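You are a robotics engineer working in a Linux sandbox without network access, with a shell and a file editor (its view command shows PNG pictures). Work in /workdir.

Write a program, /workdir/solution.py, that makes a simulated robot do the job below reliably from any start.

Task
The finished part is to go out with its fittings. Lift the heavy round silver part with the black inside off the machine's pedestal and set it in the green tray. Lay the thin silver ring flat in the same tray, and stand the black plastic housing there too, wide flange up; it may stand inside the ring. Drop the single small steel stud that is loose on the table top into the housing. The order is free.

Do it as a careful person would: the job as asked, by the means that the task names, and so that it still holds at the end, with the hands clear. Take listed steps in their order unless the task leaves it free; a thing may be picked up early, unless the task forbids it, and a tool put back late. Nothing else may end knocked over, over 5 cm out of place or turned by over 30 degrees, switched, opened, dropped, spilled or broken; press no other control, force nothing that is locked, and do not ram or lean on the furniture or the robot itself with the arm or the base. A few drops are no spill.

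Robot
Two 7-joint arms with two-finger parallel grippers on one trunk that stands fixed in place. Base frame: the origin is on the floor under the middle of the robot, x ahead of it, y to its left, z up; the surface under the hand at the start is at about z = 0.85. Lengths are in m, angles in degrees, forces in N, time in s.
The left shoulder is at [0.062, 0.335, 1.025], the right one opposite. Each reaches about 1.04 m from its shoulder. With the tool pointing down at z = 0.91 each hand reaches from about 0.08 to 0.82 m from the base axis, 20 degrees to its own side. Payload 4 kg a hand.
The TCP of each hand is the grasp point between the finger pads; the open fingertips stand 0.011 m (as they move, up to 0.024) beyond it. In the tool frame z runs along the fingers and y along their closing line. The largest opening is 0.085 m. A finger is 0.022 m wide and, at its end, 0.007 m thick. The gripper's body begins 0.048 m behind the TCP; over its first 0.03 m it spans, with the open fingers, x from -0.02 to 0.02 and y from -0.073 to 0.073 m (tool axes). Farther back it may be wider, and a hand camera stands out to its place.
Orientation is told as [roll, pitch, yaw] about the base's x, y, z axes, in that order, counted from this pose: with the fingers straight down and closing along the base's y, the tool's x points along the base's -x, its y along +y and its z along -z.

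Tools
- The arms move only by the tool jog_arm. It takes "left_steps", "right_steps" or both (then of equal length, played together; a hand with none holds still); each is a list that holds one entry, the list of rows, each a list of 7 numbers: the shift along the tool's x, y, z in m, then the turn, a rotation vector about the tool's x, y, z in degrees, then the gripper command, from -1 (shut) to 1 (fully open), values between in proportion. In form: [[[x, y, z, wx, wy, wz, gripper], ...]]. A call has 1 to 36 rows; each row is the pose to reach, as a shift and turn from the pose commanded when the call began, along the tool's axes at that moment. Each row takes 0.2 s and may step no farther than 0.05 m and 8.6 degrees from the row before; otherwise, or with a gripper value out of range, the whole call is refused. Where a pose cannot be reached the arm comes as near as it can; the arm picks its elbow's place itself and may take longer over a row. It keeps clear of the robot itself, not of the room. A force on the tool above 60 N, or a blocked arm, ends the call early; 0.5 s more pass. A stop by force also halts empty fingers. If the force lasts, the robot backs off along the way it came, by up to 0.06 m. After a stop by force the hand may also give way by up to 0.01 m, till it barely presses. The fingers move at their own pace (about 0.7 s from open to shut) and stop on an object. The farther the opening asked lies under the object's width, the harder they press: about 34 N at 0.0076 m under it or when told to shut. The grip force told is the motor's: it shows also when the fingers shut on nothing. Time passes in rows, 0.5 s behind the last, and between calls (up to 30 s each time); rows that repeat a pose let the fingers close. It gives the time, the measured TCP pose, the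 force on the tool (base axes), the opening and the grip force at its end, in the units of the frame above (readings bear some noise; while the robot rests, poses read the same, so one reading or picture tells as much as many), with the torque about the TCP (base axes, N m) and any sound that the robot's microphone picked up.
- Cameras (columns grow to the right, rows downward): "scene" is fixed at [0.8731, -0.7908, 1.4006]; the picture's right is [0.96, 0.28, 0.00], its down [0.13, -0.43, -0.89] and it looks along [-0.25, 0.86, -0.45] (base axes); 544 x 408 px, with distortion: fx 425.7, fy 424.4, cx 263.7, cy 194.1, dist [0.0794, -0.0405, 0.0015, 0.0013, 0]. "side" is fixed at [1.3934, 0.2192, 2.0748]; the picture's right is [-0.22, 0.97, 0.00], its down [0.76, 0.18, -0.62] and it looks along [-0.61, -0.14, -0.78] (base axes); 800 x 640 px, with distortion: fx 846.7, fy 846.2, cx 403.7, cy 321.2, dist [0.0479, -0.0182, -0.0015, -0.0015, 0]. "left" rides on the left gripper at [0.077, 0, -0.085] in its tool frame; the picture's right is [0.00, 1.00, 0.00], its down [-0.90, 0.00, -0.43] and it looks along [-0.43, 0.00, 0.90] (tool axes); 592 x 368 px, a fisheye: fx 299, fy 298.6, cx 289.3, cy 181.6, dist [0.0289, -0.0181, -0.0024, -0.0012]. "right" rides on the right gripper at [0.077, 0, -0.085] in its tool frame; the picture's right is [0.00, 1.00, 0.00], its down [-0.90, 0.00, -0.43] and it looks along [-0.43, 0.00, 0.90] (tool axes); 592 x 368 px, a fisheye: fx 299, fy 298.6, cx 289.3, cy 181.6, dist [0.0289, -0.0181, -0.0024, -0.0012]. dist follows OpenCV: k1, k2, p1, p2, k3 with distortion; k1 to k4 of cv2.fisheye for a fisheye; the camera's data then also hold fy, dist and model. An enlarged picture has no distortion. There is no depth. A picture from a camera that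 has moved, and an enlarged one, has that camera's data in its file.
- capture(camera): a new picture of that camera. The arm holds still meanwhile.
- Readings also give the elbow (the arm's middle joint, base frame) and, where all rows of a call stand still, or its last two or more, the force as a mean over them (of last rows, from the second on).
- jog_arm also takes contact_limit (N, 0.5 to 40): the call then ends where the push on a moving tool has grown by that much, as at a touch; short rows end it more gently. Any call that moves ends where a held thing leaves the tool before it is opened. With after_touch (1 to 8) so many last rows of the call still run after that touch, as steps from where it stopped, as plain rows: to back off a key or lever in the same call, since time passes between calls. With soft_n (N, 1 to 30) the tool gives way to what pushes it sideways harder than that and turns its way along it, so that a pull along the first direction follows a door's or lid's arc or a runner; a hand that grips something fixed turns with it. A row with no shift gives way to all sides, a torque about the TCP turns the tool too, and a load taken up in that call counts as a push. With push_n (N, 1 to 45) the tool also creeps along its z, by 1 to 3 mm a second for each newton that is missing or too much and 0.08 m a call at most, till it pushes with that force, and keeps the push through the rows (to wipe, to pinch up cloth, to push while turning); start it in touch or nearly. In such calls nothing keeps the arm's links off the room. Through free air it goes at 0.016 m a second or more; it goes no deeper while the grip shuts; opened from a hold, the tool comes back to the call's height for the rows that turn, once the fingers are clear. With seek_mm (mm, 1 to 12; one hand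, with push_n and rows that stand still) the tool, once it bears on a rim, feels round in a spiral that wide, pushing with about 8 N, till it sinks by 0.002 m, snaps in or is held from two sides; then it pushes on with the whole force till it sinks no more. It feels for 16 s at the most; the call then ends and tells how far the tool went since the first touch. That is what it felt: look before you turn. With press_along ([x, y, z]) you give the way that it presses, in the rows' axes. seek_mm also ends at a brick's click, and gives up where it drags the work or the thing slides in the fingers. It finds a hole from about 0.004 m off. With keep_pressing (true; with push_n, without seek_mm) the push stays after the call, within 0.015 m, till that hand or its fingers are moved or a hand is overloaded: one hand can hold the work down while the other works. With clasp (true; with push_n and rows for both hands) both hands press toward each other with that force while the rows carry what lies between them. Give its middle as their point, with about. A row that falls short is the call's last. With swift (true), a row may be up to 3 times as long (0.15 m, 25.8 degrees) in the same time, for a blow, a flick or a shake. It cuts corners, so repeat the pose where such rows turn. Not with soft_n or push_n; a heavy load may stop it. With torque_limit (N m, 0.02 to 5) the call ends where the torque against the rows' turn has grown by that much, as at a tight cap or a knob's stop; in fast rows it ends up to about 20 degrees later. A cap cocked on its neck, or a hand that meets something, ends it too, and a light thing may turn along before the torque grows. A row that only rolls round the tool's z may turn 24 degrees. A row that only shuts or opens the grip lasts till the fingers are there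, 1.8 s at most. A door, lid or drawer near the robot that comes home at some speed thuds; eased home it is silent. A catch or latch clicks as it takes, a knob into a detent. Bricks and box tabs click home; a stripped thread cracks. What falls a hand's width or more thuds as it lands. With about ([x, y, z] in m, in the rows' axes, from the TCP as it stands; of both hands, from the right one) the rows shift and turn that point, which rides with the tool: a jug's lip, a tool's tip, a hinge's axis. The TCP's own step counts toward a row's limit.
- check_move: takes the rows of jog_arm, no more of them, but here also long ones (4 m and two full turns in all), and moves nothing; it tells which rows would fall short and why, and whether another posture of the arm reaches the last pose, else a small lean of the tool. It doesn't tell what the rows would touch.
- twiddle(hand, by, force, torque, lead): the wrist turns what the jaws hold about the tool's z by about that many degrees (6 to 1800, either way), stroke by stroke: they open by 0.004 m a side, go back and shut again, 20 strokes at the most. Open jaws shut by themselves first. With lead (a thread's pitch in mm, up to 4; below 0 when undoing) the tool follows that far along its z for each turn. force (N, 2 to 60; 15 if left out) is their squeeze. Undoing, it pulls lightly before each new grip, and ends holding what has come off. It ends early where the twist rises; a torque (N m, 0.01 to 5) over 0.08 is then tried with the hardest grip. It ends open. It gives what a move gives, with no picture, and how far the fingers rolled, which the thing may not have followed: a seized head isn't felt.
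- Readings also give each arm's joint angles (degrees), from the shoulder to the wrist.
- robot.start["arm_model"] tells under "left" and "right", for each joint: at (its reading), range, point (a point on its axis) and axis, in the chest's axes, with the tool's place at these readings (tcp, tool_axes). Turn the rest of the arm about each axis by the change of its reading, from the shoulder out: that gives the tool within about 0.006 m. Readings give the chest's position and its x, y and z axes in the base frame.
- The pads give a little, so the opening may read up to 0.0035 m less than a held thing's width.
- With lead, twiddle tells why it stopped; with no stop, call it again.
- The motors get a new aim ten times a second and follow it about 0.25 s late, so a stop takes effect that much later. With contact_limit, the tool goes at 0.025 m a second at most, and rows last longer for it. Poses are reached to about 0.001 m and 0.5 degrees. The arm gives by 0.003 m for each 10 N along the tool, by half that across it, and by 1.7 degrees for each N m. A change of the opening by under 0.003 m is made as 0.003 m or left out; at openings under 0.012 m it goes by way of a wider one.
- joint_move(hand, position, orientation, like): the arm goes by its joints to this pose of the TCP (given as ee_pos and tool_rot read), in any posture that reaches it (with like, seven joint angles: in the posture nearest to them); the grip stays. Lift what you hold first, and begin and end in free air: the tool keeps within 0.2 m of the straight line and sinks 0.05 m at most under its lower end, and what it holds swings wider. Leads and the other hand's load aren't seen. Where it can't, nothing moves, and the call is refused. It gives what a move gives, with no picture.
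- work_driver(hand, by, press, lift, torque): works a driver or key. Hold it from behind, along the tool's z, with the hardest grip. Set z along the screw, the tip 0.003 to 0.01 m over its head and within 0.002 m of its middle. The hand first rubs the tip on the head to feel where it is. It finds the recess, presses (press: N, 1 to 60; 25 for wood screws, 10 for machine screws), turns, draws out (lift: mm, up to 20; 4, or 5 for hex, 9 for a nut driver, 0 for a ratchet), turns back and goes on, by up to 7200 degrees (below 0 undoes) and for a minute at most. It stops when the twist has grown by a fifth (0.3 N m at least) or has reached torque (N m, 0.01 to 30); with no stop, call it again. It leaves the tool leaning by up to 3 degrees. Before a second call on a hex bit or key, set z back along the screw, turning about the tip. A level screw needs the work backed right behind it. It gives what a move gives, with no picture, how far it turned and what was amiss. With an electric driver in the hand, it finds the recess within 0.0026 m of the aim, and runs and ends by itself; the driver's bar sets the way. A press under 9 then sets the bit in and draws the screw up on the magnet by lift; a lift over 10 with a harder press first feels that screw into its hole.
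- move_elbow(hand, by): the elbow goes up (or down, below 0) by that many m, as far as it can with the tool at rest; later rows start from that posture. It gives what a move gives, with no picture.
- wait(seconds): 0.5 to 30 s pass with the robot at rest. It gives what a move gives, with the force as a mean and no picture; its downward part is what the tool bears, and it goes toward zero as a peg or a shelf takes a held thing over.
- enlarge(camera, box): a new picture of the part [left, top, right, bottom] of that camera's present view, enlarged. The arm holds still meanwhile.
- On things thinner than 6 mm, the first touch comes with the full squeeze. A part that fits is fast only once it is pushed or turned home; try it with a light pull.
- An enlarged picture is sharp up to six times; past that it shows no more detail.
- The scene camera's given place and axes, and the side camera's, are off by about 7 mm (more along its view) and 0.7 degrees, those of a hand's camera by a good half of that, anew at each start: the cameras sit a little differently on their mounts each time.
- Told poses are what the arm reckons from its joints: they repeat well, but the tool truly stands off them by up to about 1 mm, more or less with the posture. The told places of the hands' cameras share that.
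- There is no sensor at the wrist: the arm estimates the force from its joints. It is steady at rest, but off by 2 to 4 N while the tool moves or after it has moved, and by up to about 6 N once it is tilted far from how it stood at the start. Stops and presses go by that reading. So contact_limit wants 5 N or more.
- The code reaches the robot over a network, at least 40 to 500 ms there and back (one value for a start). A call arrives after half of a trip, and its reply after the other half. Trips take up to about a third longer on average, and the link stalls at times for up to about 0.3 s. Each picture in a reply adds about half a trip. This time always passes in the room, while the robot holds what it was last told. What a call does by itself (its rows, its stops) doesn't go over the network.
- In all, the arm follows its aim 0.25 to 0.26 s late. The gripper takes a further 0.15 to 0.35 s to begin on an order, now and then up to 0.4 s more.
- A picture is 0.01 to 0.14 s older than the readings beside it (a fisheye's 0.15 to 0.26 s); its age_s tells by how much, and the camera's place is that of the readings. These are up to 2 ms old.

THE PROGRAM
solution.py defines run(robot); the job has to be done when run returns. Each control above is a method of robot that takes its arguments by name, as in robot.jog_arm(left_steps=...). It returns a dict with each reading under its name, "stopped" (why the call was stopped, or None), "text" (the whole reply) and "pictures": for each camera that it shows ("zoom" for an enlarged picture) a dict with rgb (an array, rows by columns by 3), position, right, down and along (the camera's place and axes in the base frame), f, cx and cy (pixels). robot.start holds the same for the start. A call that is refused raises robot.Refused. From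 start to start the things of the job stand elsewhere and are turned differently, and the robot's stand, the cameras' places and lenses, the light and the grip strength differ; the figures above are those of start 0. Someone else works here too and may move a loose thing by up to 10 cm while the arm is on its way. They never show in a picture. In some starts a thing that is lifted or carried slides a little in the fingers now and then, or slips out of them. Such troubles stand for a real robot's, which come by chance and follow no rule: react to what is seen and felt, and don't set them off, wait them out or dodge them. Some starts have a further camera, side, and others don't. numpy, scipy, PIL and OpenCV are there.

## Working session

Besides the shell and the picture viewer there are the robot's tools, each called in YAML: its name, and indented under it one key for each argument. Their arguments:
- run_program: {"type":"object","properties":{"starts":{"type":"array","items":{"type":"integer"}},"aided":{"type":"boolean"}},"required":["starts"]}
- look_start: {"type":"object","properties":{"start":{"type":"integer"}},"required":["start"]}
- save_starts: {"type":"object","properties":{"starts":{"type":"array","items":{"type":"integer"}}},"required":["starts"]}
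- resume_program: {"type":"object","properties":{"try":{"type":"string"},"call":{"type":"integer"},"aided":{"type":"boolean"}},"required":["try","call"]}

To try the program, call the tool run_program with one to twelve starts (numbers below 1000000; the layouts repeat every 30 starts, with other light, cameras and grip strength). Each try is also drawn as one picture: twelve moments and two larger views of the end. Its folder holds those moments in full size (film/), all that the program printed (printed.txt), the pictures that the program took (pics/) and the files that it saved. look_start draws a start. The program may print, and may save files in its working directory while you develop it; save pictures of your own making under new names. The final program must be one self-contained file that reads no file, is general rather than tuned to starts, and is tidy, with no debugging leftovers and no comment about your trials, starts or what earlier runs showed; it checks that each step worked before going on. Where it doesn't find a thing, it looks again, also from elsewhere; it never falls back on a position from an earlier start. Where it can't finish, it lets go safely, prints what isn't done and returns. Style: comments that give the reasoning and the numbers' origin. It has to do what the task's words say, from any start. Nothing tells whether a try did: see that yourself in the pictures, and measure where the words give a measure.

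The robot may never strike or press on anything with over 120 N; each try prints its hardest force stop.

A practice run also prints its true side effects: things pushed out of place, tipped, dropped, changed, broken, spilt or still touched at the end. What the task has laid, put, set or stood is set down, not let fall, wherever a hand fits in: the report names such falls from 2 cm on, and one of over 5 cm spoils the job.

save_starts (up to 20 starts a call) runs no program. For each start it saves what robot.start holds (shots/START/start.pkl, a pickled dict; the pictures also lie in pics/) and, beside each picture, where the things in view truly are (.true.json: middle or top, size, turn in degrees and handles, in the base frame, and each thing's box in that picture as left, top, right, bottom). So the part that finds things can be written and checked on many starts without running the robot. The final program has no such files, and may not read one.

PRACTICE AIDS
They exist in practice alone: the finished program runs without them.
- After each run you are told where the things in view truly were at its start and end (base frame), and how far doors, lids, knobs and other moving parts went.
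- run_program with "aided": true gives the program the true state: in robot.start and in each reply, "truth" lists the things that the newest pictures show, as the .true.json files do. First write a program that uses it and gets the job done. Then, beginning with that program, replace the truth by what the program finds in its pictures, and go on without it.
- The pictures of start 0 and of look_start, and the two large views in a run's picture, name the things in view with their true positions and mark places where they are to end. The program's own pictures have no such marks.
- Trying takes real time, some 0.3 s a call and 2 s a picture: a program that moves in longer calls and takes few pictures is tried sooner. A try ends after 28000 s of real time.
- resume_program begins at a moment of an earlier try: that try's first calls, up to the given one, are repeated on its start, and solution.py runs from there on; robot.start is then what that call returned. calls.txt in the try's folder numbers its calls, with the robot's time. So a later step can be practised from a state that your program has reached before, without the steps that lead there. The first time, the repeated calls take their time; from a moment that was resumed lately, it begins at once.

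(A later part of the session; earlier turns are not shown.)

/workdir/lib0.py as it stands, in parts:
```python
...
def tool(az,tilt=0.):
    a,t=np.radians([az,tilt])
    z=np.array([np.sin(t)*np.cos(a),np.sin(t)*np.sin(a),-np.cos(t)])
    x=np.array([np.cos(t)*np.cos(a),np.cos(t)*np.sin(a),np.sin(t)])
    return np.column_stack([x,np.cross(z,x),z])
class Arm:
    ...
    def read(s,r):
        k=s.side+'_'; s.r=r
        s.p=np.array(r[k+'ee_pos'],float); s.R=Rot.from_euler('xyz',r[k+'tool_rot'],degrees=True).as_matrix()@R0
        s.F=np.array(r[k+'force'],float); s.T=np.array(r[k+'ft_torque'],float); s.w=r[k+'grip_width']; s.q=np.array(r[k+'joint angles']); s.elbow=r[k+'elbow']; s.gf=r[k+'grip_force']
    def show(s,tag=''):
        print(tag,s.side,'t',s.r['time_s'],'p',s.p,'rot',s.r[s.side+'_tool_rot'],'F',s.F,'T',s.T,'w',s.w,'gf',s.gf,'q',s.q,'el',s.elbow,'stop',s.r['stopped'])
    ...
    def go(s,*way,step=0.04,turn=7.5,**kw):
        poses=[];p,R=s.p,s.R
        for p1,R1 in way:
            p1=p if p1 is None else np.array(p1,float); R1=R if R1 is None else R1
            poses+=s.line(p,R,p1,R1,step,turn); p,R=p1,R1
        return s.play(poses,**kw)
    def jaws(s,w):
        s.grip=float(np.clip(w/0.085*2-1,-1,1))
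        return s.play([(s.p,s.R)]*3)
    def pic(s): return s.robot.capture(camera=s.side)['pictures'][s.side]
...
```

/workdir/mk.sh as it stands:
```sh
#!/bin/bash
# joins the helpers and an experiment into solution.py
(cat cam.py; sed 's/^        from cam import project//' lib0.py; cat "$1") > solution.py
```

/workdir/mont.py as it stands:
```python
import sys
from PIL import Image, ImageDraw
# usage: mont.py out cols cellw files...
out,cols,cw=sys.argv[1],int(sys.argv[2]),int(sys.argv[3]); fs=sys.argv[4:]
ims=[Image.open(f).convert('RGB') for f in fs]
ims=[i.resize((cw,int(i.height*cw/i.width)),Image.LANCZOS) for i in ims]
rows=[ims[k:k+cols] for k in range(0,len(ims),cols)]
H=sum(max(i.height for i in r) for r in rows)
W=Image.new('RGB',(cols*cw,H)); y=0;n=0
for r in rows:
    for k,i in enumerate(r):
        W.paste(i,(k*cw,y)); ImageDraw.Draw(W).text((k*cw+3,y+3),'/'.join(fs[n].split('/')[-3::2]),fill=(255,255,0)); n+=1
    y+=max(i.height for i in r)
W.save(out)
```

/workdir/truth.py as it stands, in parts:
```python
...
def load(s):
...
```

View /workdir/v/m.png

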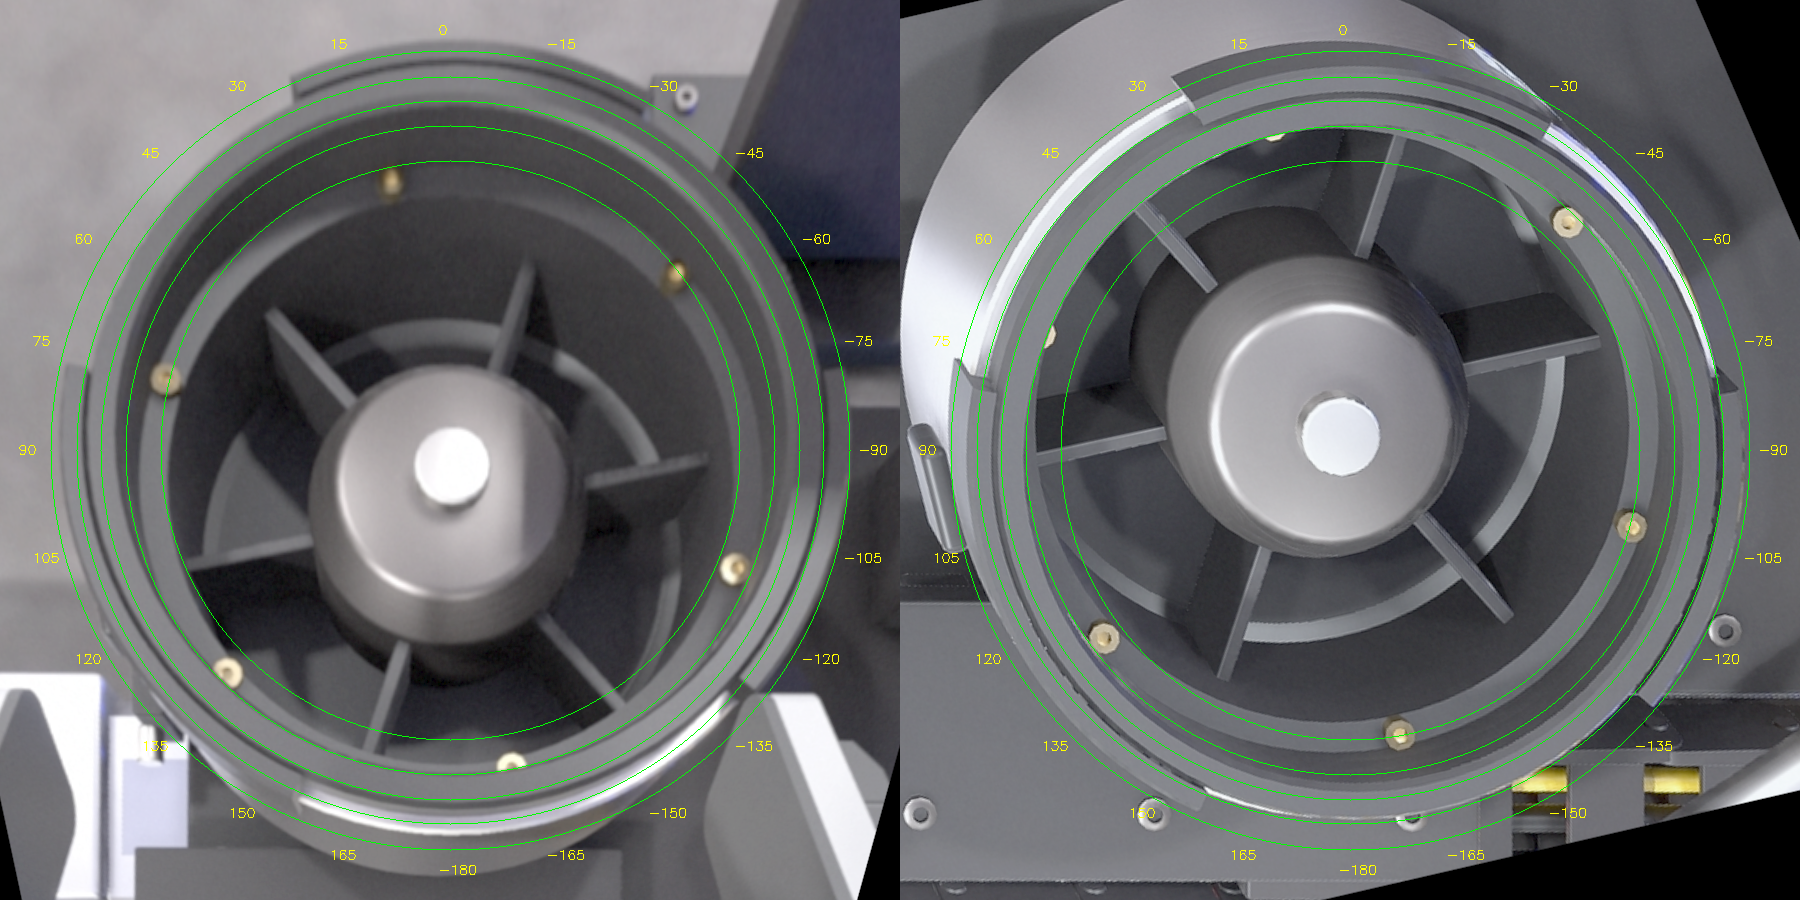

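```bash
cd /workdir; cat > e3.py <<'E'
def run(robot):
    np.set_printoptions(precision=4,suppress=True)
    R=Arm(robot,'right')
    C=np.array([0.930,-0.135,0])
    R.go(([0.4,-0.1,1.15],tool(90)),([0.45,-0.1,1.15],tool(0,10)),([0.70,-0.1,1.12],tool(0,50)))
    R.jaws(0.032)
    def tr():
        r=robot.capture(camera='right'); t=[t for t in r.get('truth',[]) if t['name']=='round part']; print(t); return t[0]
    for az,t in ((-12,42),(-12,52)):
        u=np.array([np.cos(np.radians(az)),np.sin(np.radians(az)),0]); v=np.array([u[1],-u[0],0])
        p=C-0.006*u+0.0655*v
        R.go((p+[0,0,1.07],tool(az,t))); R.go((p+[0,0,1.05],tool(az,t))); R.show('above')
        R.go((p+[0,0,0.975],tool(az,t)),step=0.003,contact_limit=8); R.show('touch')
        R.pic(); robot.enlarge(camera='side',box=[107, 400, 307, 575])
        R.go((R.p+[0,0,0.002],None))
        R.jaws(0); R.show('grip'); tr()
        p0=R.p.copy(); R0_=R.R.copy()
        R.go((R.p+[0,0,0.045],None),step=0.005); R.read(robot.wait(seconds=0.6)); R.show('lift'); tr()
        robot.enlarge(camera='side',box=[107, 380, 307, 575])
        R.read(robot.wait(seconds=3)); R.show('lift'); tr()
        R.go((R.p+[0,0,-0.045],None),step=0.005); R.show('down')
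        R.jaws(0.032); C[:2]=tr()['centre'][:2]
        R.go((p+[0,0,1.07],tool(az,t)))
E
./mk.sh e3.py
```

```text
(no output)
```

run_program:
  starts: [0]
  aided: true

```text
start 0: the program ran to its end; ended at 58 s after 39 calls; force stops 0; side effects: none; picture: runs/007_start0/film.png
truly, at the start (base frame, m): round part middle [0.93, -0.135, 0.992], turned -90.0 degrees; outfeed tray top [0.415, 0.0, 0.854], turned -90.0 degrees; bezel ring middle [0.635, -0.253, 0.865], turned 176.0 degrees; plastic housing middle [0.488, 0.345, 0.9], turned -15.0 degrees; spare stud middle [0.395, -0.335, 0.86], turned -17.0 degrees; outfeed tray middle [0.415, 0.0, 0.862], turned -90.0 degrees
truly, at the end (base frame, m): round part middle [0.931, -0.132, 0.992], turned -90.0 degrees; outfeed tray top [0.415, 0.0, 0.854], turned -90.0 degrees; bezel ring middle [0.635, -0.253, 0.865], turned 176.0 degrees; plastic housing middle [0.488, 0.345, 0.9], turned -15.0 degrees; spare stud middle [0.395, -0.335, 0.86], turned -17.0 degrees; swing clamp middle [0.902, -0.294, 1.079], turned to 0.0 degrees (shut 0.0, open 90.0); clamp rod middle [0.96, -0.294, 1.056], slid to 0.0006 (shut 0.0, open 0.024); slide carriage middle [0.909, -0.186, 0.937], slid to -0.0 (shut 0.0, open 0.308); first chain link middle [0.774, -0.065, 0.933], turned to 2.7 degrees (shut -4.0, open 46.0); eleventh chain link middle [0.774, -0.185, 0.861], turned to -0.0 degrees (shut -4.0, open 46.0); twelfth chain link middle [0.774, -0.215, 0.861], turned to -0.0 degrees (shut -4.0, open 46.0); second chain link middle [0.774, -0.035, 0.933], turned to -4.0 degrees (shut -4.0, open 46.0); tenth chain link middle [0.774, -0.155, 0.861], turned to 0.0 degrees (shut -4.0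, open 46.0); last chain link middle [0.774, -0.245, 0.861], turned to -0.0 degrees (shut -4.0, open 46.0); ninth chain link middle [0.774, -0.125, 0.861], turned to 0.0 degrees (shut -4.0, open 46.0); third chain link middle [0.774, -0.009, 0.923], turned to 45.6 degrees (shut -4.0, open 46.0)
truly, parts that move: first chain link turns from -4 (shut) to 46 (open) degrees: 1.5 at the start, 1.5 to 2.7 on the way, 2.7 at the end; second chain link turns from -4 (shut) to 46 (open) degrees: -1.7 at the start, -4 to -1.7 on the way, -4 at the end; third chain link turns from -4 (shut) to 46 (open) degrees: 44.4 at the start, 44.4 to 45.6 on the way, 45.6 at the end; fourth chain link turns from -4 (shut) to 46 (open) degrees: 45.6 at the start, 45.6 to 45.6 on the way, 45.6 at the end; eighth chain link turns from -4 (shut) to 46 (open) degrees: 0 at the start, 0 to 0 on the way, 0 at the end; ninth chain link turns from -4 (shut) to 46 (open) degrees: 0 at the start, 0 to 0 on the way, 0 at the end; seventh chain link turns from -4 (shut) to 46 (open) degrees: -0 at the start, -0 to -0 on the way, -0 at the end; fifth chain link turns from -4 (shut) to 46 (open) degrees: 45.6 at the start, 45.6 to 45.6 on the way, 45.6 at the end
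 -0.1972  1.01  ] rot [0.6, 39.0, 169.0] F [-0.8 -0.4 -0.8] T [-0.31 -0.08  0.13] w 0.0184 gf 33.7 q [ 17.6  61.1  15.4  24.9   3.2  59.2 -26.3] el [0.414, -0.2239, 1.2262] stop stopped in row 10 (right hand): the arm was blocked; the commanded pose is now the measured one
[{'name': 'round part', 'centre': [0.93, -0.132, 0.992], 'size': [0.157, 0.15, 0.06], 'yaw': -90.0, 'tilt': 0, 'foot_top_z': [0.962, 1.022]}]
above right t 37.1 p [ 0.9108 -0.1949  1.0511] rot [0.2, 52.4, 168.1] F [-1.2  1.1 -0.2] T [-0.31 -0.19 -0.08] w 0.0324 gf 0.0 q [ 25.2  51.9  23.2  48.2   9.9  35.3 -36.1] el [0.3631, -0.1932, 1.282] stop None
touch right t 40.9 p [ 0.9113 -0.1943  1.0128] rot [-0.6, 51.8, 167.4] F [0.5 0.  2.6] T [-0.14  0.3   0.03] w 0.0324 gf 0.0 q [ 25.7  53.6  23.8  51.6   9.9  31.  -37.9] el [0.369, -0.188, 1.2723] stop stopped in row 16 (right hand): the force on the tool changed by as much as was asked; the commanded pose now lies on the row's line, as far along as the tool got
grip right t 44.5 p [ 0.9103 -0.1965  1.0173] rot [-0.6, 51.6, 167.3] F [-0.7 -1.2  3.2] T [-0.22  0.53 -0.12] w 0.0184 gf 33.2 q [ 25.4  53.3  23.5  51.3   9.8  31.7 -37.5] el [0.3681, -0.1901, 1.2741] stop None
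[{'name': 'round part', 'centre': [0.93, -0.132, 0.992], 'size': [0.157, 0.15, 0.06], 'yaw': -90.0, 'tilt': 0, 'foot_top_z': [0.962, 1.022]}]
lift right t 48.6 p [ 0.9121 -0.194   1.0226] rot [2.4, 50.3, 170.3] F [-3.3  0.5 -5.1] T [-0.34 -0.3   0.14] w 0.0175 gf 34.0 q [ 24.8  54.1  22.5  47.2   9.8  36.3 -35.1] el [0.3728, -0.1919, 1.2699] stop None
[{'name': 'round part', 'centre': [0.932, -0.13, 0.994], 'size': [0.157, 0.15, 0.06], 'yaw': -90.0, 'tilt': 2, 'foot_top_z': [0.96, 1.029]}]
lift right t 52.4 p [ 0.9122 -0.1939  1.0224] rot [2.4, 50.4, 170.2] F [-3.3  0.5 -4.6] T [-0.32 -0.37  0.13] w 0.0175 gf 33.6 q [ 24.8  54.1  22.5  47.2   9.8  36.3 -35.1] el [0.3728, -0.1919, 1.2699] stop None
[{'name': 'round part', 'centre': [0.932, -0.13, 0.994], 'size': [0.157, 0.15, 0.06], 'yaw': -90.0, 'tilt': 2, 'foot_top_z': [0.96, 1.028]}]
down right t 55.5 p [ 0.9113 -0.1966  1.0181] rot [0.6, 51.5, 169.2] F [-5.9  0.3 -1.5] T [-0.5  -0.29  0.07] w 0.0175 gf 33.8 q [ 25.   53.3  22.9  50.9   9.8  31.9 -36.1] el [0.3691, -0.1918, 1.2749] stop stopped in row 10 (right hand): the arm was blocked; the commanded pose is now the measured one
[{'name': 'round part', 'centre': [0.931, -0.132, 0.992], 'size': [0.157, 0.15, 0.06], 'yaw': -90.0, 'tilt': 0, 'foot_top_z': [0.962, 1.022]}]
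```

```bash
cd /workdir; D=$(ls -d runs/* | tail -1); cut -c1-250 $D/printed.txt | head -14; P=$D/pics; python3 mont.py v/m.png 4 450 $(ls $P/*zoom.png) $(ls $P/*right.png | tail -10 | head -8)
```

```text
above right t 13.1 p [ 0.9104 -0.1973  1.0502] rot [0.1, 42.0, 167.9] F [0.9 1.7 1.5] T [-0.33  0.25  0.03] w 0.0324 gf 0.0 q [ 18.5  58.6  16.8  25.1   3.8  59.  -27.6] el [0.403, -0.221, 1.243] stop None
touch right t 17.8 p [ 0.9107 -0.1965  1.0065] rot [-0.4, 42.6, 167.8] F [-4.5  1.   1.2] T [-0.29 -0.3   0.  ] w 0.0329 gf 0.1 q [ 19.9  57.7  17.3  35.8   4.6  48.9 -29.4] el [0.3969, -0.2139, 1.2481] stop stopped in row 21 (right hand): the force 
grip right t 20.7 p [ 0.9107 -0.1982  1.0091] rot [0.2, 41.8, 167.7] F [2.3 2.3 0.2] T [-0.56 -0.05 -0.45] w 0.0204 gf 33.5 q [ 19.5  58.6  17.4  32.7   4.5  52.1 -29.3] el [0.401, -0.2151, 1.242] stop None
[{'name': 'round part', 'centre': [0.928, -0.134, 0.992], 'size': [0.157, 0.15, 0.06], 'yaw': -89.0, 'tilt': 0, 'foot_top_z': [0.962, 1.022]}]
lift right t 24.8 p [ 0.9112 -0.1976  1.0104] rot [0.9, 39.2, 169.3] F [-1.3  0.4 -4.1] T [-0.28 -0.02  0.06] w 0.0187 gf 33.5 q [ 17.7  61.1  15.7  25.1   3.3  58.9 -26.3] el [0.413, -0.2231, 1.2268] stop None
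[{'name': 'round part', 'centre': [0.931, -0.133, 0.992], 'size': [0.157, 0.15, 0.06], 'yaw': -90.0, 'tilt': 0, 'foot_top_z': [0.962, 1.022]}]
lift right t 28.6 p [ 0.9111 -0.1975  1.0101] rot [0.8, 39.2, 169.2] F [-0.9 -0.3 -4.1] T [-0.35  0.    0.04] w 0.0187 gf 33.5 q [ 17.7  61.1  15.6  25.2   3.3  58.8 -26.3] el [0.413, -0.2231, 1.2268] stop None
[{'name': 'round part', 'centre': [0.931, -0.133, 0.992], 'size': [0.157, 0.15, 0.06], 'yaw': -90.0, 'tilt': 0, 'foot_top_z': [0.962, 1.022]}]
down right t 31.7 p [ 0.9105 -0.1972  1.01  ] rot [0.6, 39.0, 169.0] F [-0.8 -0.4 -0.8] T [-0.31 -0.08  0.13] w 0.0184 gf 33.7 q [ 17.6  61.1  15.4  24.9   3.2  59.2 -26.3] el [0.414, -0.2239, 1.2262] stop stopped in row 10 (right hand): the arm was 
[{'name': 'round part', 'centre': [0.93, -0.132, 0.992], 'size': [0.157, 0.15, 0.06], 'yaw': -90.0, 'tilt': 0, 'foot_top_z': [0.962, 1.022]}]
above right t 37.1 p [ 0.9108 -0.1949  1.0511] rot [0.2, 52.4, 168.1] F [-1.2  1.1 -0.2] T [-0.31 -0.19 -0.08] w 0.0324 gf 0.0 q [ 25.2  51.9  23.2  48.2   9.9  35.3 -36.1] el [0.3631, -0.1932, 1.282] stop None
touch right t 40.9 p [ 0.9113 -0.1943  1.0128] rot [-0.6, 51.8, 167.4] F [0.5 0.  2.6] T [-0.14  0.3   0.03] w 0.0324 gf 0.0 q [ 25.7  53.6  23.8  51.6   9.9  31.  -37.9] el [0.369, -0.188, 1.2723] stop stopped in row 16 (right hand): the force on th
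grip right t 44.5 p [ 0.9103 -0.1965  1.0173] rot [-0.6, 51.6, 167.3] F [-0.7 -1.2  3.2] T [-0.22  0.53 -0.12] w 0.0184 gf 33.2 q [ 25.4  53.3  23.5  51.3   9.8  31.7 -37.5] el [0.3681, -0.1901, 1.2741] stop None
[{'name': 'round part', 'centre': [0.93, -0.132, 0.992], 'size': [0.157, 0.15, 0.06], 'yaw': -90.0, 'tilt': 0, 'foot_top_z': [0.962, 1.022]}]
```

View /workdir/v/m.png

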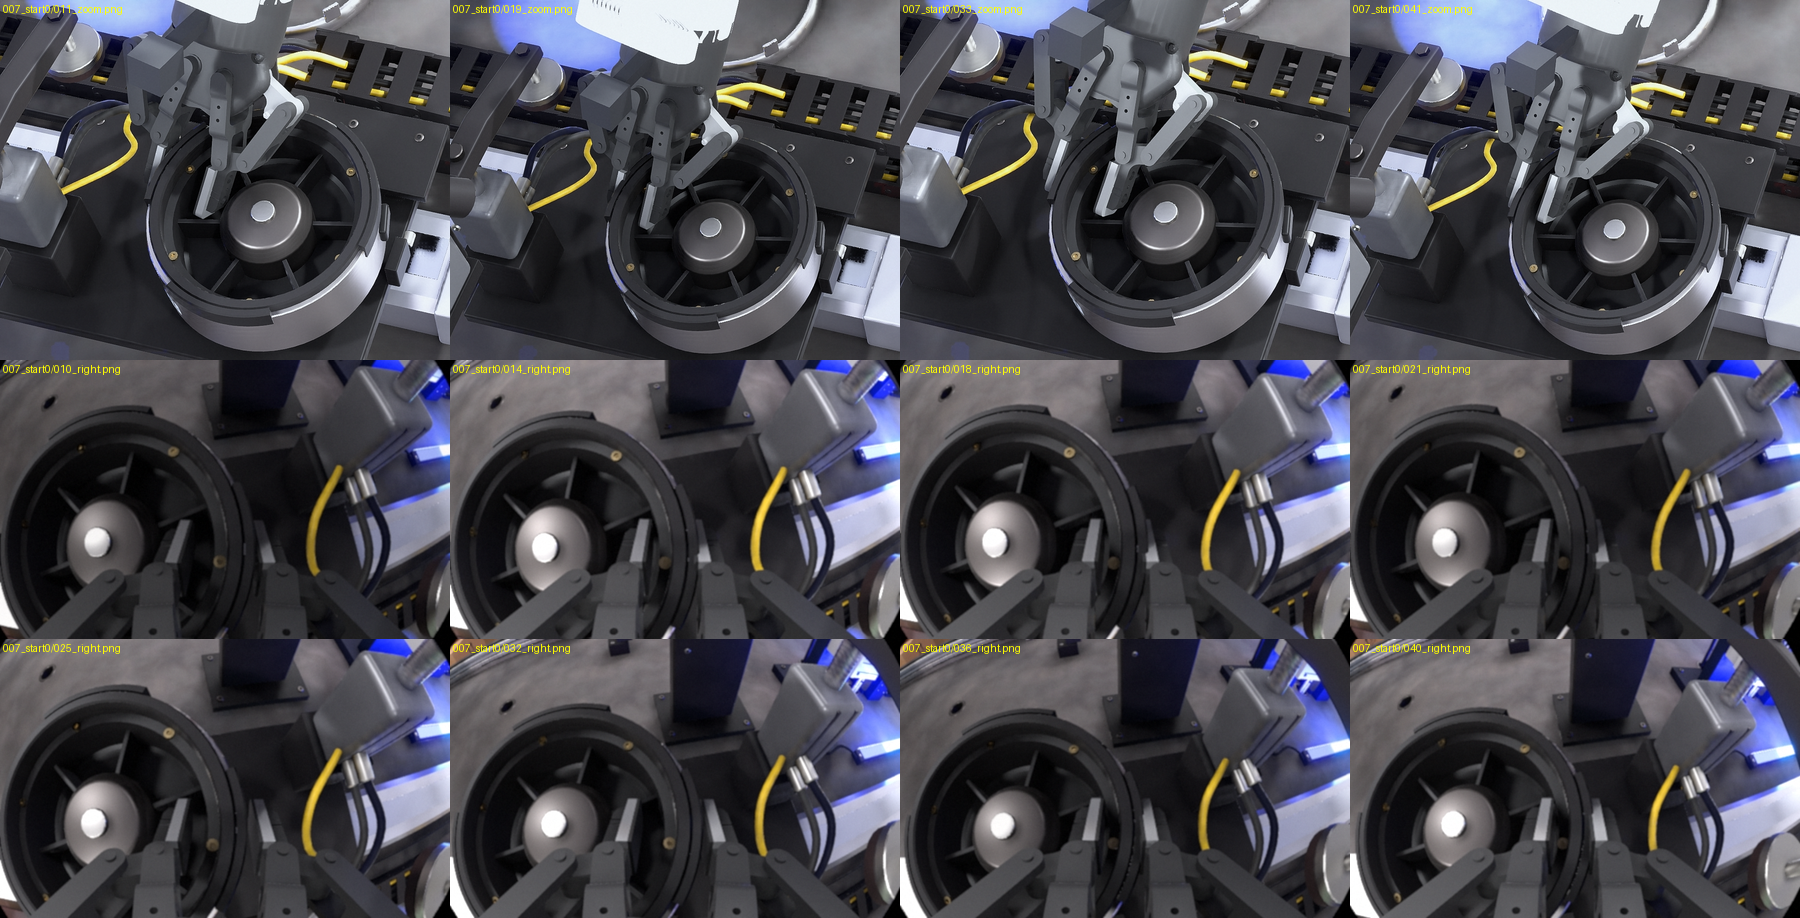

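```bash
cd /workdir; cat > e4.py <<'E'
def run(robot):
    np.set_printoptions(precision=4,suppress=True)
    R=Arm(robot,'right')
    C=np.array([0.930,-0.135,0])
    R.go(([0.4,-0.1,1.15],tool(90)),([0.45,-0.1,1.15],tool(0,10)),([0.70,-0.1,1.12],tool(0,50)))
    R.jaws(0.072)
    def tr():
        r=robot.capture(camera='right'); t=[t for t in r.get('truth',[]) if t['name']=='round part']; print(t); return t[0]
    az,t=0,48
    u=np.array([np.cos(np.radians(az)),np.sin(np.radians(az)),0]); v=np.array([u[1],-u[0],0])
    p=C-0.006*u
    R.go((p+[0,0,1.07],tool(az,t))); R.go((p+[0,0,1.04],tool(az,t))); R.show('above')
    R.go((p+[0,0,0.975],tool(az,t)),step=0.003,contact_limit=8); R.show('touch')
    R.go((R.p+[0,0,0.001],None))
    R.jaws(0); R.show('grip')
    for k in range(3):
        R.go((R.p+[0,0,-0.003],None)); R.show('press')
    for k in range(14):
        R.go((R.p+[0,0,0.003],None)); R.show('pull')
    print(R.r['text'])
    tr()
    R.read(robot.wait(seconds=10)); R.show('wait')
    R.go((R.p+[0,0,0.03],None),step=0.003); R.show('pull')
    print(R.r['text'])
    tr()
E
./mk.sh e4.py
```

```text
(no output)
```

run_program:
  starts: [0]
  aided: true

```text
start 0: the program ran to its end; ended at 46 s after 29 calls; force stops 0; side effects: round part is still touched; picture: runs/008_start0/film.png
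truly, at the start (base frame, m): round part middle [0.93, -0.135, 0.992], turned -90.0 degrees; outfeed tray top [0.415, 0.0, 0.854], turned -90.0 degrees; bezel ring middle [0.635, -0.253, 0.865], turned 176.0 degrees; plastic housing middle [0.488, 0.345, 0.9], turned -15.0 degrees; spare stud middle [0.395, -0.335, 0.86], turned -17.0 degrees; outfeed tray middle [0.415, 0.0, 0.862], turned -90.0 degrees
truly, at the end (base frame, m): round part middle [0.931, -0.134, 0.992], turned -90.0 degrees; outfeed tray top [0.415, 0.0, 0.854], turned -90.0 degrees; bezel ring middle [0.635, -0.253, 0.865], turned 176.0 degrees; plastic housing middle [0.488, 0.345, 0.9], turned -15.0 degrees; spare stud middle [0.395, -0.335, 0.86], turned -17.0 degrees; slide carriage middle [0.909, -0.186, 0.937], slid to 0.0 (shut 0.0, open 0.308); clamp rod middle [0.96, -0.294, 1.056], slid to 0.0006 (shut 0.0, open 0.024); swing clamp middle [0.902, -0.294, 1.079], turned to 0.0 degrees (shut 0.0, open 90.0); first chain link middle [0.774, -0.065, 0.933], turned to 2.7 degrees (shut -4.0, open 46.0); second chain link middle [0.774, -0.035, 0.933], turned to -4.0 degrees (shut -4.0, open 46.0); ninth chain link middle [0.774, -0.125, 0.861], turned to 0.0 degrees (shut -4.0, open 46.0); tenth chain link middle [0.774, -0.155, 0.861], turned to 0.0 degrees (shut -4.0, open 46.0); third chain link middle [0.774, -0.009, 0.923], turned to 45.6 degrees (shut -4.0, open 46.0); eleventh chain link middle [0.774, -0.185, 0.861], turned to -0.0 degrees (shut -4.0, open 46.0); seventh chain link middle [0.774, -0.065, 0.861], turned to -0.0 degrees (shut -4.0, open 46.0); twelfth chain link middle [0.774, -0.215, 0.861], turned to -0.0 degrees (shut -4.0, open 46.0)
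truly, parts that move: first chain link turns from -4 (shut) to 46 (open) degrees: 1.5 at the start, 1.5 to 2.7 on the way, 2.7 at the end; second chain link turns from -4 (shut) to 46 (open) degrees: -1.7 at the start, -4 to -1.7 on the way, -4 at the end; third chain link turns from -4 (shut) to 46 (open) degrees: 44.4 at the start, 44.4 to 45.6 on the way, 45.6 at the end; fourth chain link turns from -4 (shut) to 46 (open) degrees: 45.6 at the start, 45.6 to 45.6 on the way, 45.6 at the end; eighth chain link turns from -4 (shut) to 46 (open) degrees: 0 at the start, 0 to 0 on the way, 0 at the end; ninth chain link turns from -4 (shut) to 46 (open) degrees: 0 at the start, 0 to 0 on the way, 0 at the end; seventh chain link turns from -4 (shut) to 46 (open) degrees: -0 at the start, -0 to -0 on the way, -0 at the end; fifth chain link turns from -4 (shut) to 46 (open) degrees: 45.6 at the start, 45.6 to 45.6 on the way, 45.6 at the end
 37.    5.1  41.4 -20. ] el [0.3961, -0.2152, 1.25] stop None
time_s: 32.1
left_ee_pos: [0.3326, 0.1756, 1.1983]
left_tool_rot: [0.0, 0.0, -0.1]
left_force: [-0.4, -0.8, -1.2]
left_ft_torque: [0.09, -0.09, 0.05]
left_grip_width: 0.0852
left_grip_force: 0.1
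left_joint angles: [23.6, 0.8, -5.8, 77.7, 0.1, 101.4, 150.7]
left_elbow: [0.067, 0.3328, 1.4459]
right_ee_pos: [0.9243, -0.1359, 1.0143]
right_tool_rot: [0.0, 46.4, -179.9]
right_force: [-1.2, 1.3, -4.8]
right_ft_torque: [-0.43, 0.03, -0.1]
right_grip_width: 0.0619
right_grip_force: 33.3
right_joint angles: [19.8, 57.4, 11.0, 37.0, 5.1, 41.4, -20.0]
right_elbow: [0.3961, -0.2152, 1.25]
right joints allow a turn about the tool's z of: [170.0, -210.0]
chest position: [0.0001, -0.0, 1.0249]
chest axes: [[1.0, 0.0, -0.0002], [0.0, 1.0, 0.0], [0.0002, 0.0, 1.0]]
stops so far: 1
[{'name': 'round part', 'centre': [0.93, -0.134, 0.992], 'size': [0.157, 0.15, 0.06], 'yaw': -90.0, 'tilt': 0, 'foot_top_z': [0.962, 1.022]}]
wait right t 42.8 p [ 0.9241 -0.1362  1.0144] rot [0.0, 46.3, -179.8] F [-2.4 -0.7 -3.6] T [0.2  0.33 0.06] w 0.0619 gf 32.9 q [ 19.8  57.5  10.9  36.8   5.1  41.6 -19.8] el [0.3961, -0.2152, 1.25] stop None
pull right t 46.0 p [ 0.9254 -0.1356  1.0145] rot [0.0, 44.7, -179.6] F [-0.7  1.3 -3.2] T [-0.4   0.15 -0.04] w 0.0619 gf 33.1 q [ 19.   59.2  10.   31.9   4.4  46.2 -18.6] el [0.4041, -0.218, 1.239] stop stopped in row 11 (right hand): the arm was blocked; the commanded pose is now the measured one
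time_s: 46.0
left_ee_pos: [0.3326, 0.1756, 1.1983]
left_tool_rot: [0.0, 0.0, -0.1]
left_force: [-0.5, -0.8, -1.3]
left_ft_torque: [0.1, -0.1, 0.04]
left_grip_width: 0.0852
left_grip_force: 0.0
left_joint angles: [23.6, 0.8, -5.8, 77.7, 0.1, 101.4, 150.7]
left_elbow: [0.067, 0.3328, 1.4459]
right_ee_pos: [0.9254, -0.1356, 1.0145]
right_tool_rot: [0.0, 44.7, -179.6]
right_force: [-0.7, 1.3, -3.2]
right_ft_torque: [-0.4, 0.15, -0.04]
right_grip_width: 0.0619
right_grip_force: 33.1
right_joint angles: [19.0, 59.2, 10.0, 31.9, 4.4, 46.2, -18.6]
right_elbow: [0.4041, -0.218, 1.239]
right joints allow a turn about the tool's z of: [170.0, -200.0]
chest position: [0.0, -0.0, 1.0249]
chest axes: [[1.0, 0.0, -0.0001], [0.0, 1.0, 0.0], [0.0001, 0.0, 1.0]]
stops so far: 2
stopped in row 11 (right hand): the arm was blocked; the commanded pose is now the measured one
[{'name': 'round part', 'centre': [0.931, -0.134, 0.992], 'size': [0.157, 0.15, 0.06], 'yaw': -90.0, 'tilt': 0, 'foot_top_z': [0.962, 1.022]}]
```

```bash
cd /workdir; D=$(ls -d runs/* | tail -1); cut -c1-220 $D/printed.txt | head -21 | sed 's/right //; s/stop None//'
```

```text
above t 12.4 p [ 0.924  -0.1346  1.0401] rot [-0.3, 47.8, 179.6] F [-0.8  1.3  0.7] T [-0.17 -0.12 -0.1 ] w 0.0725 gf 0.0 q [ 20.2  56.2  11.5  36.    5.3  42.3 -20.5] el [0.3909, -0.2141, 1.2581] 
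touch t 15.7 p [ 0.9239 -0.1348  1.0121] rot [0.1, 48.1, -179.8] F [-1.9  2.3  2. ] T [-0.41 -0.11 -0.02] w 0.0725 gf 0.3 q [ 20.7  56.5  11.9  40.8   5.8  37.1 -21.2] el [0.391, -0.211, 1.2559] stop stopped in row
grip t 18.5 p [ 0.9232 -0.136   1.0145] rot [-0.2, 48.1, -179.9] F [-2.9 -0.5  2.8] T [ 0.36 -0.16  0.05] w 0.0619 gf 34.6 q [ 20.5  56.2  11.7  41.1   5.7  37.  -21. ] el [0.3901, -0.2128, 1.2581] 
press t 19.2 p [ 0.9233 -0.1358  1.0144] rot [-0.2, 48.1, -179.9] F [-4.2 -0.5  5.8] T [ 0.06 -0.28  0.22] w 0.0619 gf 33.7 q [ 20.5  56.2  11.7  41.    5.7  37.1 -21. ] el [0.3901, -0.2128, 1.2581] 
press t 20.0 p [ 0.9233 -0.1355  1.0144] rot [0.0, 48.3, -179.7] F [-1.   1.6  6.3] T [-0.56 -0.39  0.21] w 0.0619 gf 33.8 q [ 20.6  56.1  11.8  41.2   5.8  36.7 -21. ] el [0.39, -0.212, 1.258] 
press t 20.8 p [ 0.9235 -0.1354  1.0143] rot [0.0, 48.2, -179.7] F [-3.8  2.9 11.1] T [-1.22  0.21 -0.15] w 0.0619 gf 33.8 q [ 20.5  56.2  11.7  41.    5.7  37.  -20.9] el [0.39, -0.212, 1.258] 
pull t 21.5 p [ 0.9236 -0.1351  1.0143] rot [0.0, 48.1, -179.7] F [-4.9  0.5  8.3] T [-0.67 -0.07 -0.49] w 0.0619 gf 33.8 q [ 20.5  56.3  11.7  40.8   5.7  37.2 -20.9] el [0.39, -0.212, 1.2571] 
pull t 22.3 p [ 0.9234 -0.1353  1.0143] rot [-0.1, 48.0, -179.7] F [-1.8  3.7  4. ] T [-1.32 -0.37 -0.15] w 0.0619 gf 33.6 q [ 20.5  56.2  11.7  40.9   5.7  37.2 -20.9] el [0.39, -0.2131, 1.2582] 
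pull t 23.1 p [ 0.9235 -0.135   1.0142] rot [0.0, 47.9, -179.7] F [-3.6 -0.8  5.2] T [0.21 0.26 0.11] w 0.0619 gf 34.0 q [ 20.5  56.4  11.7  40.5   5.7  37.6 -20.8] el [0.391, -0.212, 1.257] 
pull t 24.0 p [ 0.9233 -0.1353  1.0142] rot [0.0, 47.9, -179.8] F [-2.6  2.9  0.1] T [-1.12 -0.04 -0.5 ] w 0.0619 gf 33.4 q [ 20.5  56.3  11.7  40.7   5.7  37.4 -20.9] el [0.39, -0.2119, 1.2571] 
pull t 24.7 p [ 0.924  -0.136   1.0142] rot [-0.1, 47.8, -180.0] F [-1.7  3.4 -5. ] T [-0.8  -0.16 -0.05] w 0.0619 gf 34.0 q [ 20.4  56.4  11.7  40.3   5.6  37.8 -21. ] el [0.3908, -0.2129, 1.2561] 
pull t 25.5 p [ 0.9245 -0.1359  1.0141] rot [-0.1, 47.8, -179.9] F [-1.4  0.4 -5.5] T [-0.65  0.   -0.13] w 0.0619 gf 34.1 q [ 20.4  56.6  11.6  39.9   5.6  38.1 -20.8] el [0.3921, -0.213, 1.256] 
pull t 26.3 p [ 0.9246 -0.1354  1.0142] rot [0.0, 47.6, -179.9] F [-4.  -0.4 -5.3] T [-0.05 -0.23 -0.1 ] w 0.0619 gf 33.5 q [ 20.3  56.8  11.6  39.4   5.5  38.6 -20.7] el [0.3929, -0.2129, 1.2541] 
pull t 27.0 p [ 0.9244 -0.1354  1.0142] rot [-0.1, 47.5, -179.9] F [-0.9  1.3 -5. ] T [-0.3   0.04 -0.14] w 0.0619 gf 34.2 q [ 20.3  56.7  11.5  39.3   5.5  38.8 -20.7] el [0.3929, -0.2129, 1.2541] 
pull t 27.8 p [ 0.9245 -0.1355  1.0142] rot [0.0, 47.2, -179.8] F [-2.4  0.9 -5.7] T [-0.05  0.03 -0.09] w 0.0619 gf 33.2 q [ 20.1  57.   11.3  38.6   5.4  39.5 -20.4] el [0.394, -0.214, 1.2531] 
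pull t 28.5 p [ 0.9245 -0.1358  1.0142] rot [0.0, 47.0, -179.9] F [-2.8  1.1 -4.9] T [-0.11  0.03 -0.15] w 0.0619 gf 33.6 q [ 20.1  57.   11.3  38.3   5.3  39.8 -20.3] el [0.394, -0.214, 1.2531] 
pull t 29.3 p [ 0.9244 -0.1358  1.0142] rot [-0.1, 46.9, -179.9] F [ 0.3  1.4 -4.9] T [-0.32 -0.03 -0.19] w 0.0619 gf 33.4 q [ 20.   57.1  11.2  38.    5.3  40.2 -20.3] el [0.395, -0.214, 1.2523] 
pull t 30.1 p [ 0.9245 -0.1357  1.0143] rot [0.0, 46.7, -179.8] F [-3.6  0.4 -4.4] T [-0.07  0.03 -0.06] w 0.0619 gf 33.5 q [ 19.9  57.3  11.   37.5   5.1  40.7 -20. ] el [0.3949, -0.214, 1.2511] 
pull t 31.3 p [ 0.9247 -0.1356  1.0143] rot [0.0, 46.5, -179.8] F [-3.6  0.8 -2.9] T [ 0.01 -0.03  0.01] w 0.0619 gf 33.0 q [ 19.8  57.5  11.   37.    5.1  41.1 -20. ] el [0.3961, -0.2152, 1.25] stop stopped in row
pull t 32.1 p [ 0.9243 -0.1359  1.0143] rot [0.0, 46.4, -179.9] F [-1.2  1.3 -4.8] T [-0.43  0.03 -0.1 ] w 0.0619 gf 33.3 q [ 19.8  57.4  11.   37.    5.1  41.4 -20. ] el [0.3961, -0.2152, 1.25] 
time_s: 32.1
```

```bash
cd /workdir; cat > kin.py <<'E'
import numpy as np
from scipy.spatial.transform import Rotation as Rot
def rotm(a,t):
    K=np.array([[0,-a[2],a[1]],[a[2],0,-a[0]],[-a[1],a[0],0]]); return np.eye(3)+np.sin(t)*K+(1-np.cos(t))*K@K
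class Kin:
    def __init__(s,start,side):
        m=start['arm_model'][side]; c=np.array(start['chest position'])
        s.q0=np.array(m['at']); s.P=np.array(m['point'])+c; s.A=np.array(m['axis']); s.A/=np.linalg.norm(s.A,axis=1)[:,None]
        s.tcp=np.array(m['tcp'])+c; s.R=np.array(m['tool_axes']).T; s.range=np.array(m['range'])
    def fk(s,q):
        R=np.eye(3);t=np.zeros(3);P=[];A=[]
        for i in range(7):
            P.append(R@s.P[i]+t);A.append(R@s.A[i])
            Ri=rotm(s.A[i],np.radians(q[i]-s.q0[i])); t=t+R@(s.P[i]-Ri@s.P[i]); R=R@Ri
        return R@s.tcp+t,R@s.R,np.array(P),np.array(A)
    def torque(s,q,W=0,com=None):
        p,R,P,A=s.fk(q); sh,el,wr=P[1],P[3],P[5]
        u1=(el-sh)/np.linalg.norm(el-sh);u2=(wr-el)/np.linalg.norm(wr-el);u3=R[:,2]
        M=[(1.1636,sh+0.0996*u1,1),(1.1636,sh+0.328*u1,2),(0.9302,el+0.0755*u2,3),(0.6781,el+0.272*u2,4),(0.6781,wr+0.045*u3,5),(0.5,wr+0.136*u3,6),(0.9,wr+0.217*u3,6),(W/9.81,p if com is None else com,6)]
        tau=np.zeros(7)
        for m,c,j in M:
            for i in range(j+1): tau[i]+=np.cross(c-P[i],[0,0,-9.81*m])@A[i]
        return tau
E
python3 -c "
from kin import *; from truth import *
np.set_printoptions(precision=3,suppress=True)
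d,T=load(0); K=Kin(d,'right')
for q,F in (([20.3,56.8,11.6,39.4,5.5,38.6,-20.7],5.3),([19.9,57.3,11,37.5,5.1,40.7,-20],4.4),([19,59.2,10,31.9,4.4,46.2,-18.6],3.2),([17.7,61.1,15.7,25.1,3.3,58.9,-26.3],4.1),([24.8,54.1,22.5,47.2,9.8,36.3,-35.1],5),([13.9,57.7,3.5,34,-1.9,44.1,-1.3],7.6),([31.3,62.8,31.6,31.3,11.4,47.3,-50.4],6.7)):
    print(K.fk(q)[0],K.torque(q)[1],K.torque(q,F))
"
cat > e5.py <<'E'
def run(robot):
    np.set_printoptions(precision=4,suppress=True)
    R=Arm(robot,'right')
    C=np.array([0.930,-0.135,0])
    R.go(([0.4,-0.1,1.15],tool(90)),([0.45,-0.1,1.15],tool(0,10)),([0.70,-0.1,1.12],tool(0,50)))
    R.jaws(0.032)
    def tr():
        r=robot.capture(camera='right'); t=[t for t in r.get('truth',[]) if t['name']=='round part']; print([(x['centre'],x['tilt'],x['yaw'],x['foot_top_z']) for x in t]); return t[0]
    az,t=-12,44
    u=np.array([np.cos(np.radians(az)),np.sin(np.radians(az)),0]); v=np.array([u[1],-u[0],0])
    p=C-0.006*u+0.0645*v
    R.go((p+[0,0,1.07],tool(az,t))); R.go((p+[0,0,1.04],tool(az,t))); R.show('above')
    R.go((p+[0,0,0.975],tool(az,t)),step=0.003,contact_limit=8); R.show('touch')
    R.go((R.p+[0,0,0.001],None))
    R.jaws(0); R.show('grip'); tr()
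    R.go((R.p+[0,0,0.012],None),step=0.004); R.show('pull')
    for k in range(11):
        R.go((R.p+[-0.02,0,0.002],None),step=0.005); R.show('drag'); tr()
    robot.enlarge(camera='side',box=[127, 380, 347, 600])
    robot.enlarge(camera='scene',box=[300,150,500,350])
    R.go((R.p+[-0.1,0,0.02],None),step=0.01); R.read(robot.wait(seconds=1)); R.show('drag'); tr()
    robot.enlarge(camera='side',box=[127, 440, 347, 620])
E
./mk.sh e5.py
```

```text
[ 0.924 -0.136  1.014] 27.658816709514813 [ 0.    32.313 -1.632 13.567 -0.737  3.121 -0.002]
[ 0.924 -0.135  1.014] 27.76096913587609 [ 0.    31.629 -1.419 13.091 -0.684  2.903 -0.002]
[ 0.925 -0.135  1.014] 28.094236099233697 [ 0.    30.916 -1.074 12.418 -0.628  2.578 -0.002]
[ 0.911 -0.198  1.011] 28.056799808828327 [ 0.    31.546 -1.712 12.233 -1.038  2.329 -0.001]
[ 0.912 -0.194  1.023] 26.58991984726426 [ 0.    30.742 -3.654 12.8   -1.219  2.719 -0.002]
[ 0.925 -0.137  1.018] 27.91078181186038 [ 0.    34.644  0.012 14.925 -0.066  3.653 -0.001]
[ 0.926 -0.133  1.033] 28.075596964541575 [ 0.    33.719 -5.004 12.708 -2.299  2.595 -0.001]
```

run_program:
  starts: [0]
  aided: true

```text
start 0: the program ran to its end; ended at 47 s after 38 calls; force stops 0; side effects: round part is still touched; picture: runs/009_start0/film.png
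truly, at the start (base frame, m): round part middle [0.93, -0.135, 0.992], turned -90.0 degrees; outfeed tray top [0.415, 0.0, 0.854], turned -90.0 degrees; bezel ring middle [0.635, -0.253, 0.865], turned 176.0 degrees; plastic housing middle [0.488, 0.345, 0.9], turned -15.0 degrees; spare stud middle [0.395, -0.335, 0.86], turned -17.0 degrees; outfeed tray middle [0.415, 0.0, 0.862], turned -90.0 degrees
truly, at the end (base frame, m): round part middle [0.613, -0.134, 1.026], turned -92.0 degrees; outfeed tray top [0.415, 0.0, 0.854], turned -90.0 degrees; bezel ring middle [0.635, -0.253, 0.865], turned 176.0 degrees; plastic housing middle [0.488, 0.345, 0.9], turned -15.0 degrees; spare stud middle [0.395, -0.335, 0.86], turned -17.0 degrees; first chain link middle [0.774, -0.065, 0.933], turned to 2.7 degrees (shut -4.0, open 46.0); eleventh chain link middle [0.774, -0.185, 0.861], turned to -0.0 degrees (shut -4.0, open 46.0); twelfth chain link middle [0.774, -0.215, 0.861], turned to -0.0 degrees (shut -4.0, open 46.0); tenth chain link middle [0.774, -0.155, 0.861], turned to 0.0 degrees (shut -4.0, open 46.0); last chain link middle [0.774, -0.245, 0.861], turned to -0.0 degrees (shut -4.0, open 46.0); second chain link middle [0.774, -0.035, 0.933], turned to -4.0 degrees (shut -4.0, open 46.0); ninth chain link middle [0.774, -0.125, 0.861], turned to 0.0 degrees (shut -4.0, open 46.0); third chain link middle [0.774, -0.01, 0.923], turned to 45.5 degrees (shut -4.0, open 46.0); seventh chain link middle [0.774, -0.065, 0.861], turned to -0.0 degrees (shut -4.0, open 46.0); sixth chain link middle [0.774, -0.035, 0.861], turned to 44.6 degrees (shut -4.0, open 46.0); fourth chain link middle [0.774, 0.001, 0.897], turned to 45.6 degrees (shut -4.0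, open 46.0)
truly, parts that move: first chain link turns from -4 (shut) to 46 (open) degrees: 1.5 at the start, 1.5 to 2.7 on the way, 2.7 at the end; second chain link turns from -4 (shut) to 46 (open) degrees: -1.7 at the start, -4 to -1.7 on the way, -4 at the end; third chain link turns from -4 (shut) to 46 (open) degrees: 44.4 at the start, 44.4 to 45.5 on the way, 45.5 at the end; fourth chain link turns from -4 (shut) to 46 (open) degrees: 45.6 at the start, 45.6 to 45.6 on the way, 45.6 at the end; eighth chain link turns from -4 (shut) to 46 (open) degrees: 0 at the start, 0 to 0 on the way, 0 at the end; ninth chain link turns from -4 (shut) to 46 (open) degrees: 0 at the start, 0 to 0 on the way, 0 at the end; seventh chain link turns from -4 (shut) to 46 (open) degrees: -0 at the start, -0 to -0 on the way, -0 at the end; fifth chain link turns from -4 (shut) to 46 (open) degrees: 45.6 at the start, 45.6 to 45.6 on the way, 45.6 at the end
9 -32.5] el [0.3411, -0.203, 1.311] stop None
[([0.874, -0.133, 0.998], 4, -92.0, [0.961, 1.035])]
drag right t 28.4 p [ 0.8308 -0.1973  1.0201] rot [1.1, 42.9, 168.7] F [ -1.6   0.7 -11.6] T [-0.97  0.23 -0.07] w 0.0187 gf 33.6 q [ 27.4  44.1  21.3  62.4   8.4  37.3 -33.5] el [0.3239, -0.1991, 1.3252] stop None
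[([0.853, -0.133, 0.999], 4, -92.0, [0.961, 1.037])]
drag right t 30.9 p [ 0.8112 -0.1968  1.0308] rot [-0.3, 43.8, 167.7] F [ -3.3   0.2 -10.5] T [-0.76 -0.19 -0.03] w 0.0208 gf 33.9 q [ 29.4  40.6  22.5  68.2   9.3  34.2 -35.2] el [0.3029, -0.2, 1.3432] stop None
[([0.833, -0.134, 1.003], 8, -92.0, [0.96, 1.045])]
drag right t 32.5 p [ 0.7909 -0.1971  1.0304] rot [0.3, 43.5, 168.2] F [ -2.    1.3 -13.1] T [-1.3  -0.02  0.01] w 0.0208 gf 34.0 q [ 31.5  38.3  23.7  72.6  10.4  33.  -36.3] el [0.287, -0.198, 1.3529] stop None
[([0.813, -0.134, 1.002], 8, -92.0, [0.959, 1.045])]
drag right t 34.2 p [ 0.7711 -0.1971  1.0327] rot [0.5, 43.5, 168.3] F [ -1.4   1.3 -11.9] T [-1.    0.25 -0.06] w 0.0211 gf 34.0 q [ 33.6  35.9  25.1  77.   11.5  31.5 -37.5] el [0.2701, -0.1969, 1.364] stop None
[([0.793, -0.134, 1.001], 10, -92.0, [0.957, 1.046])]
drag right t 36.6 p [ 0.7509 -0.1973  1.0343] rot [0.4, 43.6, 168.3] F [ -1.7   1.5 -12.9] T [-1.17 -0.07  0.12] w 0.0216 gf 34.1 q [ 36.   33.4  26.7  81.4  12.7  29.9 -39.1] el [0.2529, -0.197, 1.3741] stop None
[([0.773, -0.135, 1.002], 11, -92.0, [0.956, 1.047])]
drag right t 38.3 p [ 0.7308 -0.1967  1.0363] rot [0.3, 43.6, 168.3] F [ -2.5   0.9 -12.7] T [-1.13 -0.1  -0.03] w 0.0216 gf 34.1 q [ 38.7  31.2  28.3  85.4  14.   28.7 -40.8] el [0.2359, -0.1971, 1.383] stop None
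[([0.753, -0.134, 1.004], 11, -92.0, [0.959, 1.05])]
drag right t 40.0 p [ 0.711  -0.1969  1.0375] rot [0.4, 43.6, 168.3] F [ -1.    1.1 -11.4] T [-1.07  0.26 -0.04] w 0.0216 gf 33.9 q [ 41.4  29.   30.2  89.1  15.5  27.8 -42.6] el [0.219, -0.198, 1.3908] stop None
[([0.733, -0.135, 1.005], 11, -92.0, [0.96, 1.051])]
drag right t 41.6 p [ 0.691  -0.197   1.0401] rot [0.4, 43.6, 168.3] F [ -1.8  -0.3 -12. ] T [-0.83  0.29  0.13] w 0.0216 gf 34.0 q [ 44.4  26.8  32.2  92.7  17.2  27.1 -44.5] el [0.202, -0.1999, 1.399] stop None
[([0.713, -0.135, 1.008], 11, -92.0, [0.962, 1.054])]
drag right t 47.0 p [ 0.591  -0.1969  1.0589] rot [0.2, 43.7, 168.1] F [ -0.8   0.9 -12.2] T [-1.19  0.34  0.05] w 0.0216 gf 33.7 q [ 63.6  14.9  43.5 107.3  30.6  28.7 -59. ] el [0.116, -0.233, 1.4299] stop None
[([0.613, -0.134, 1.026], 11, -92.0, [0.98, 1.072])]
```

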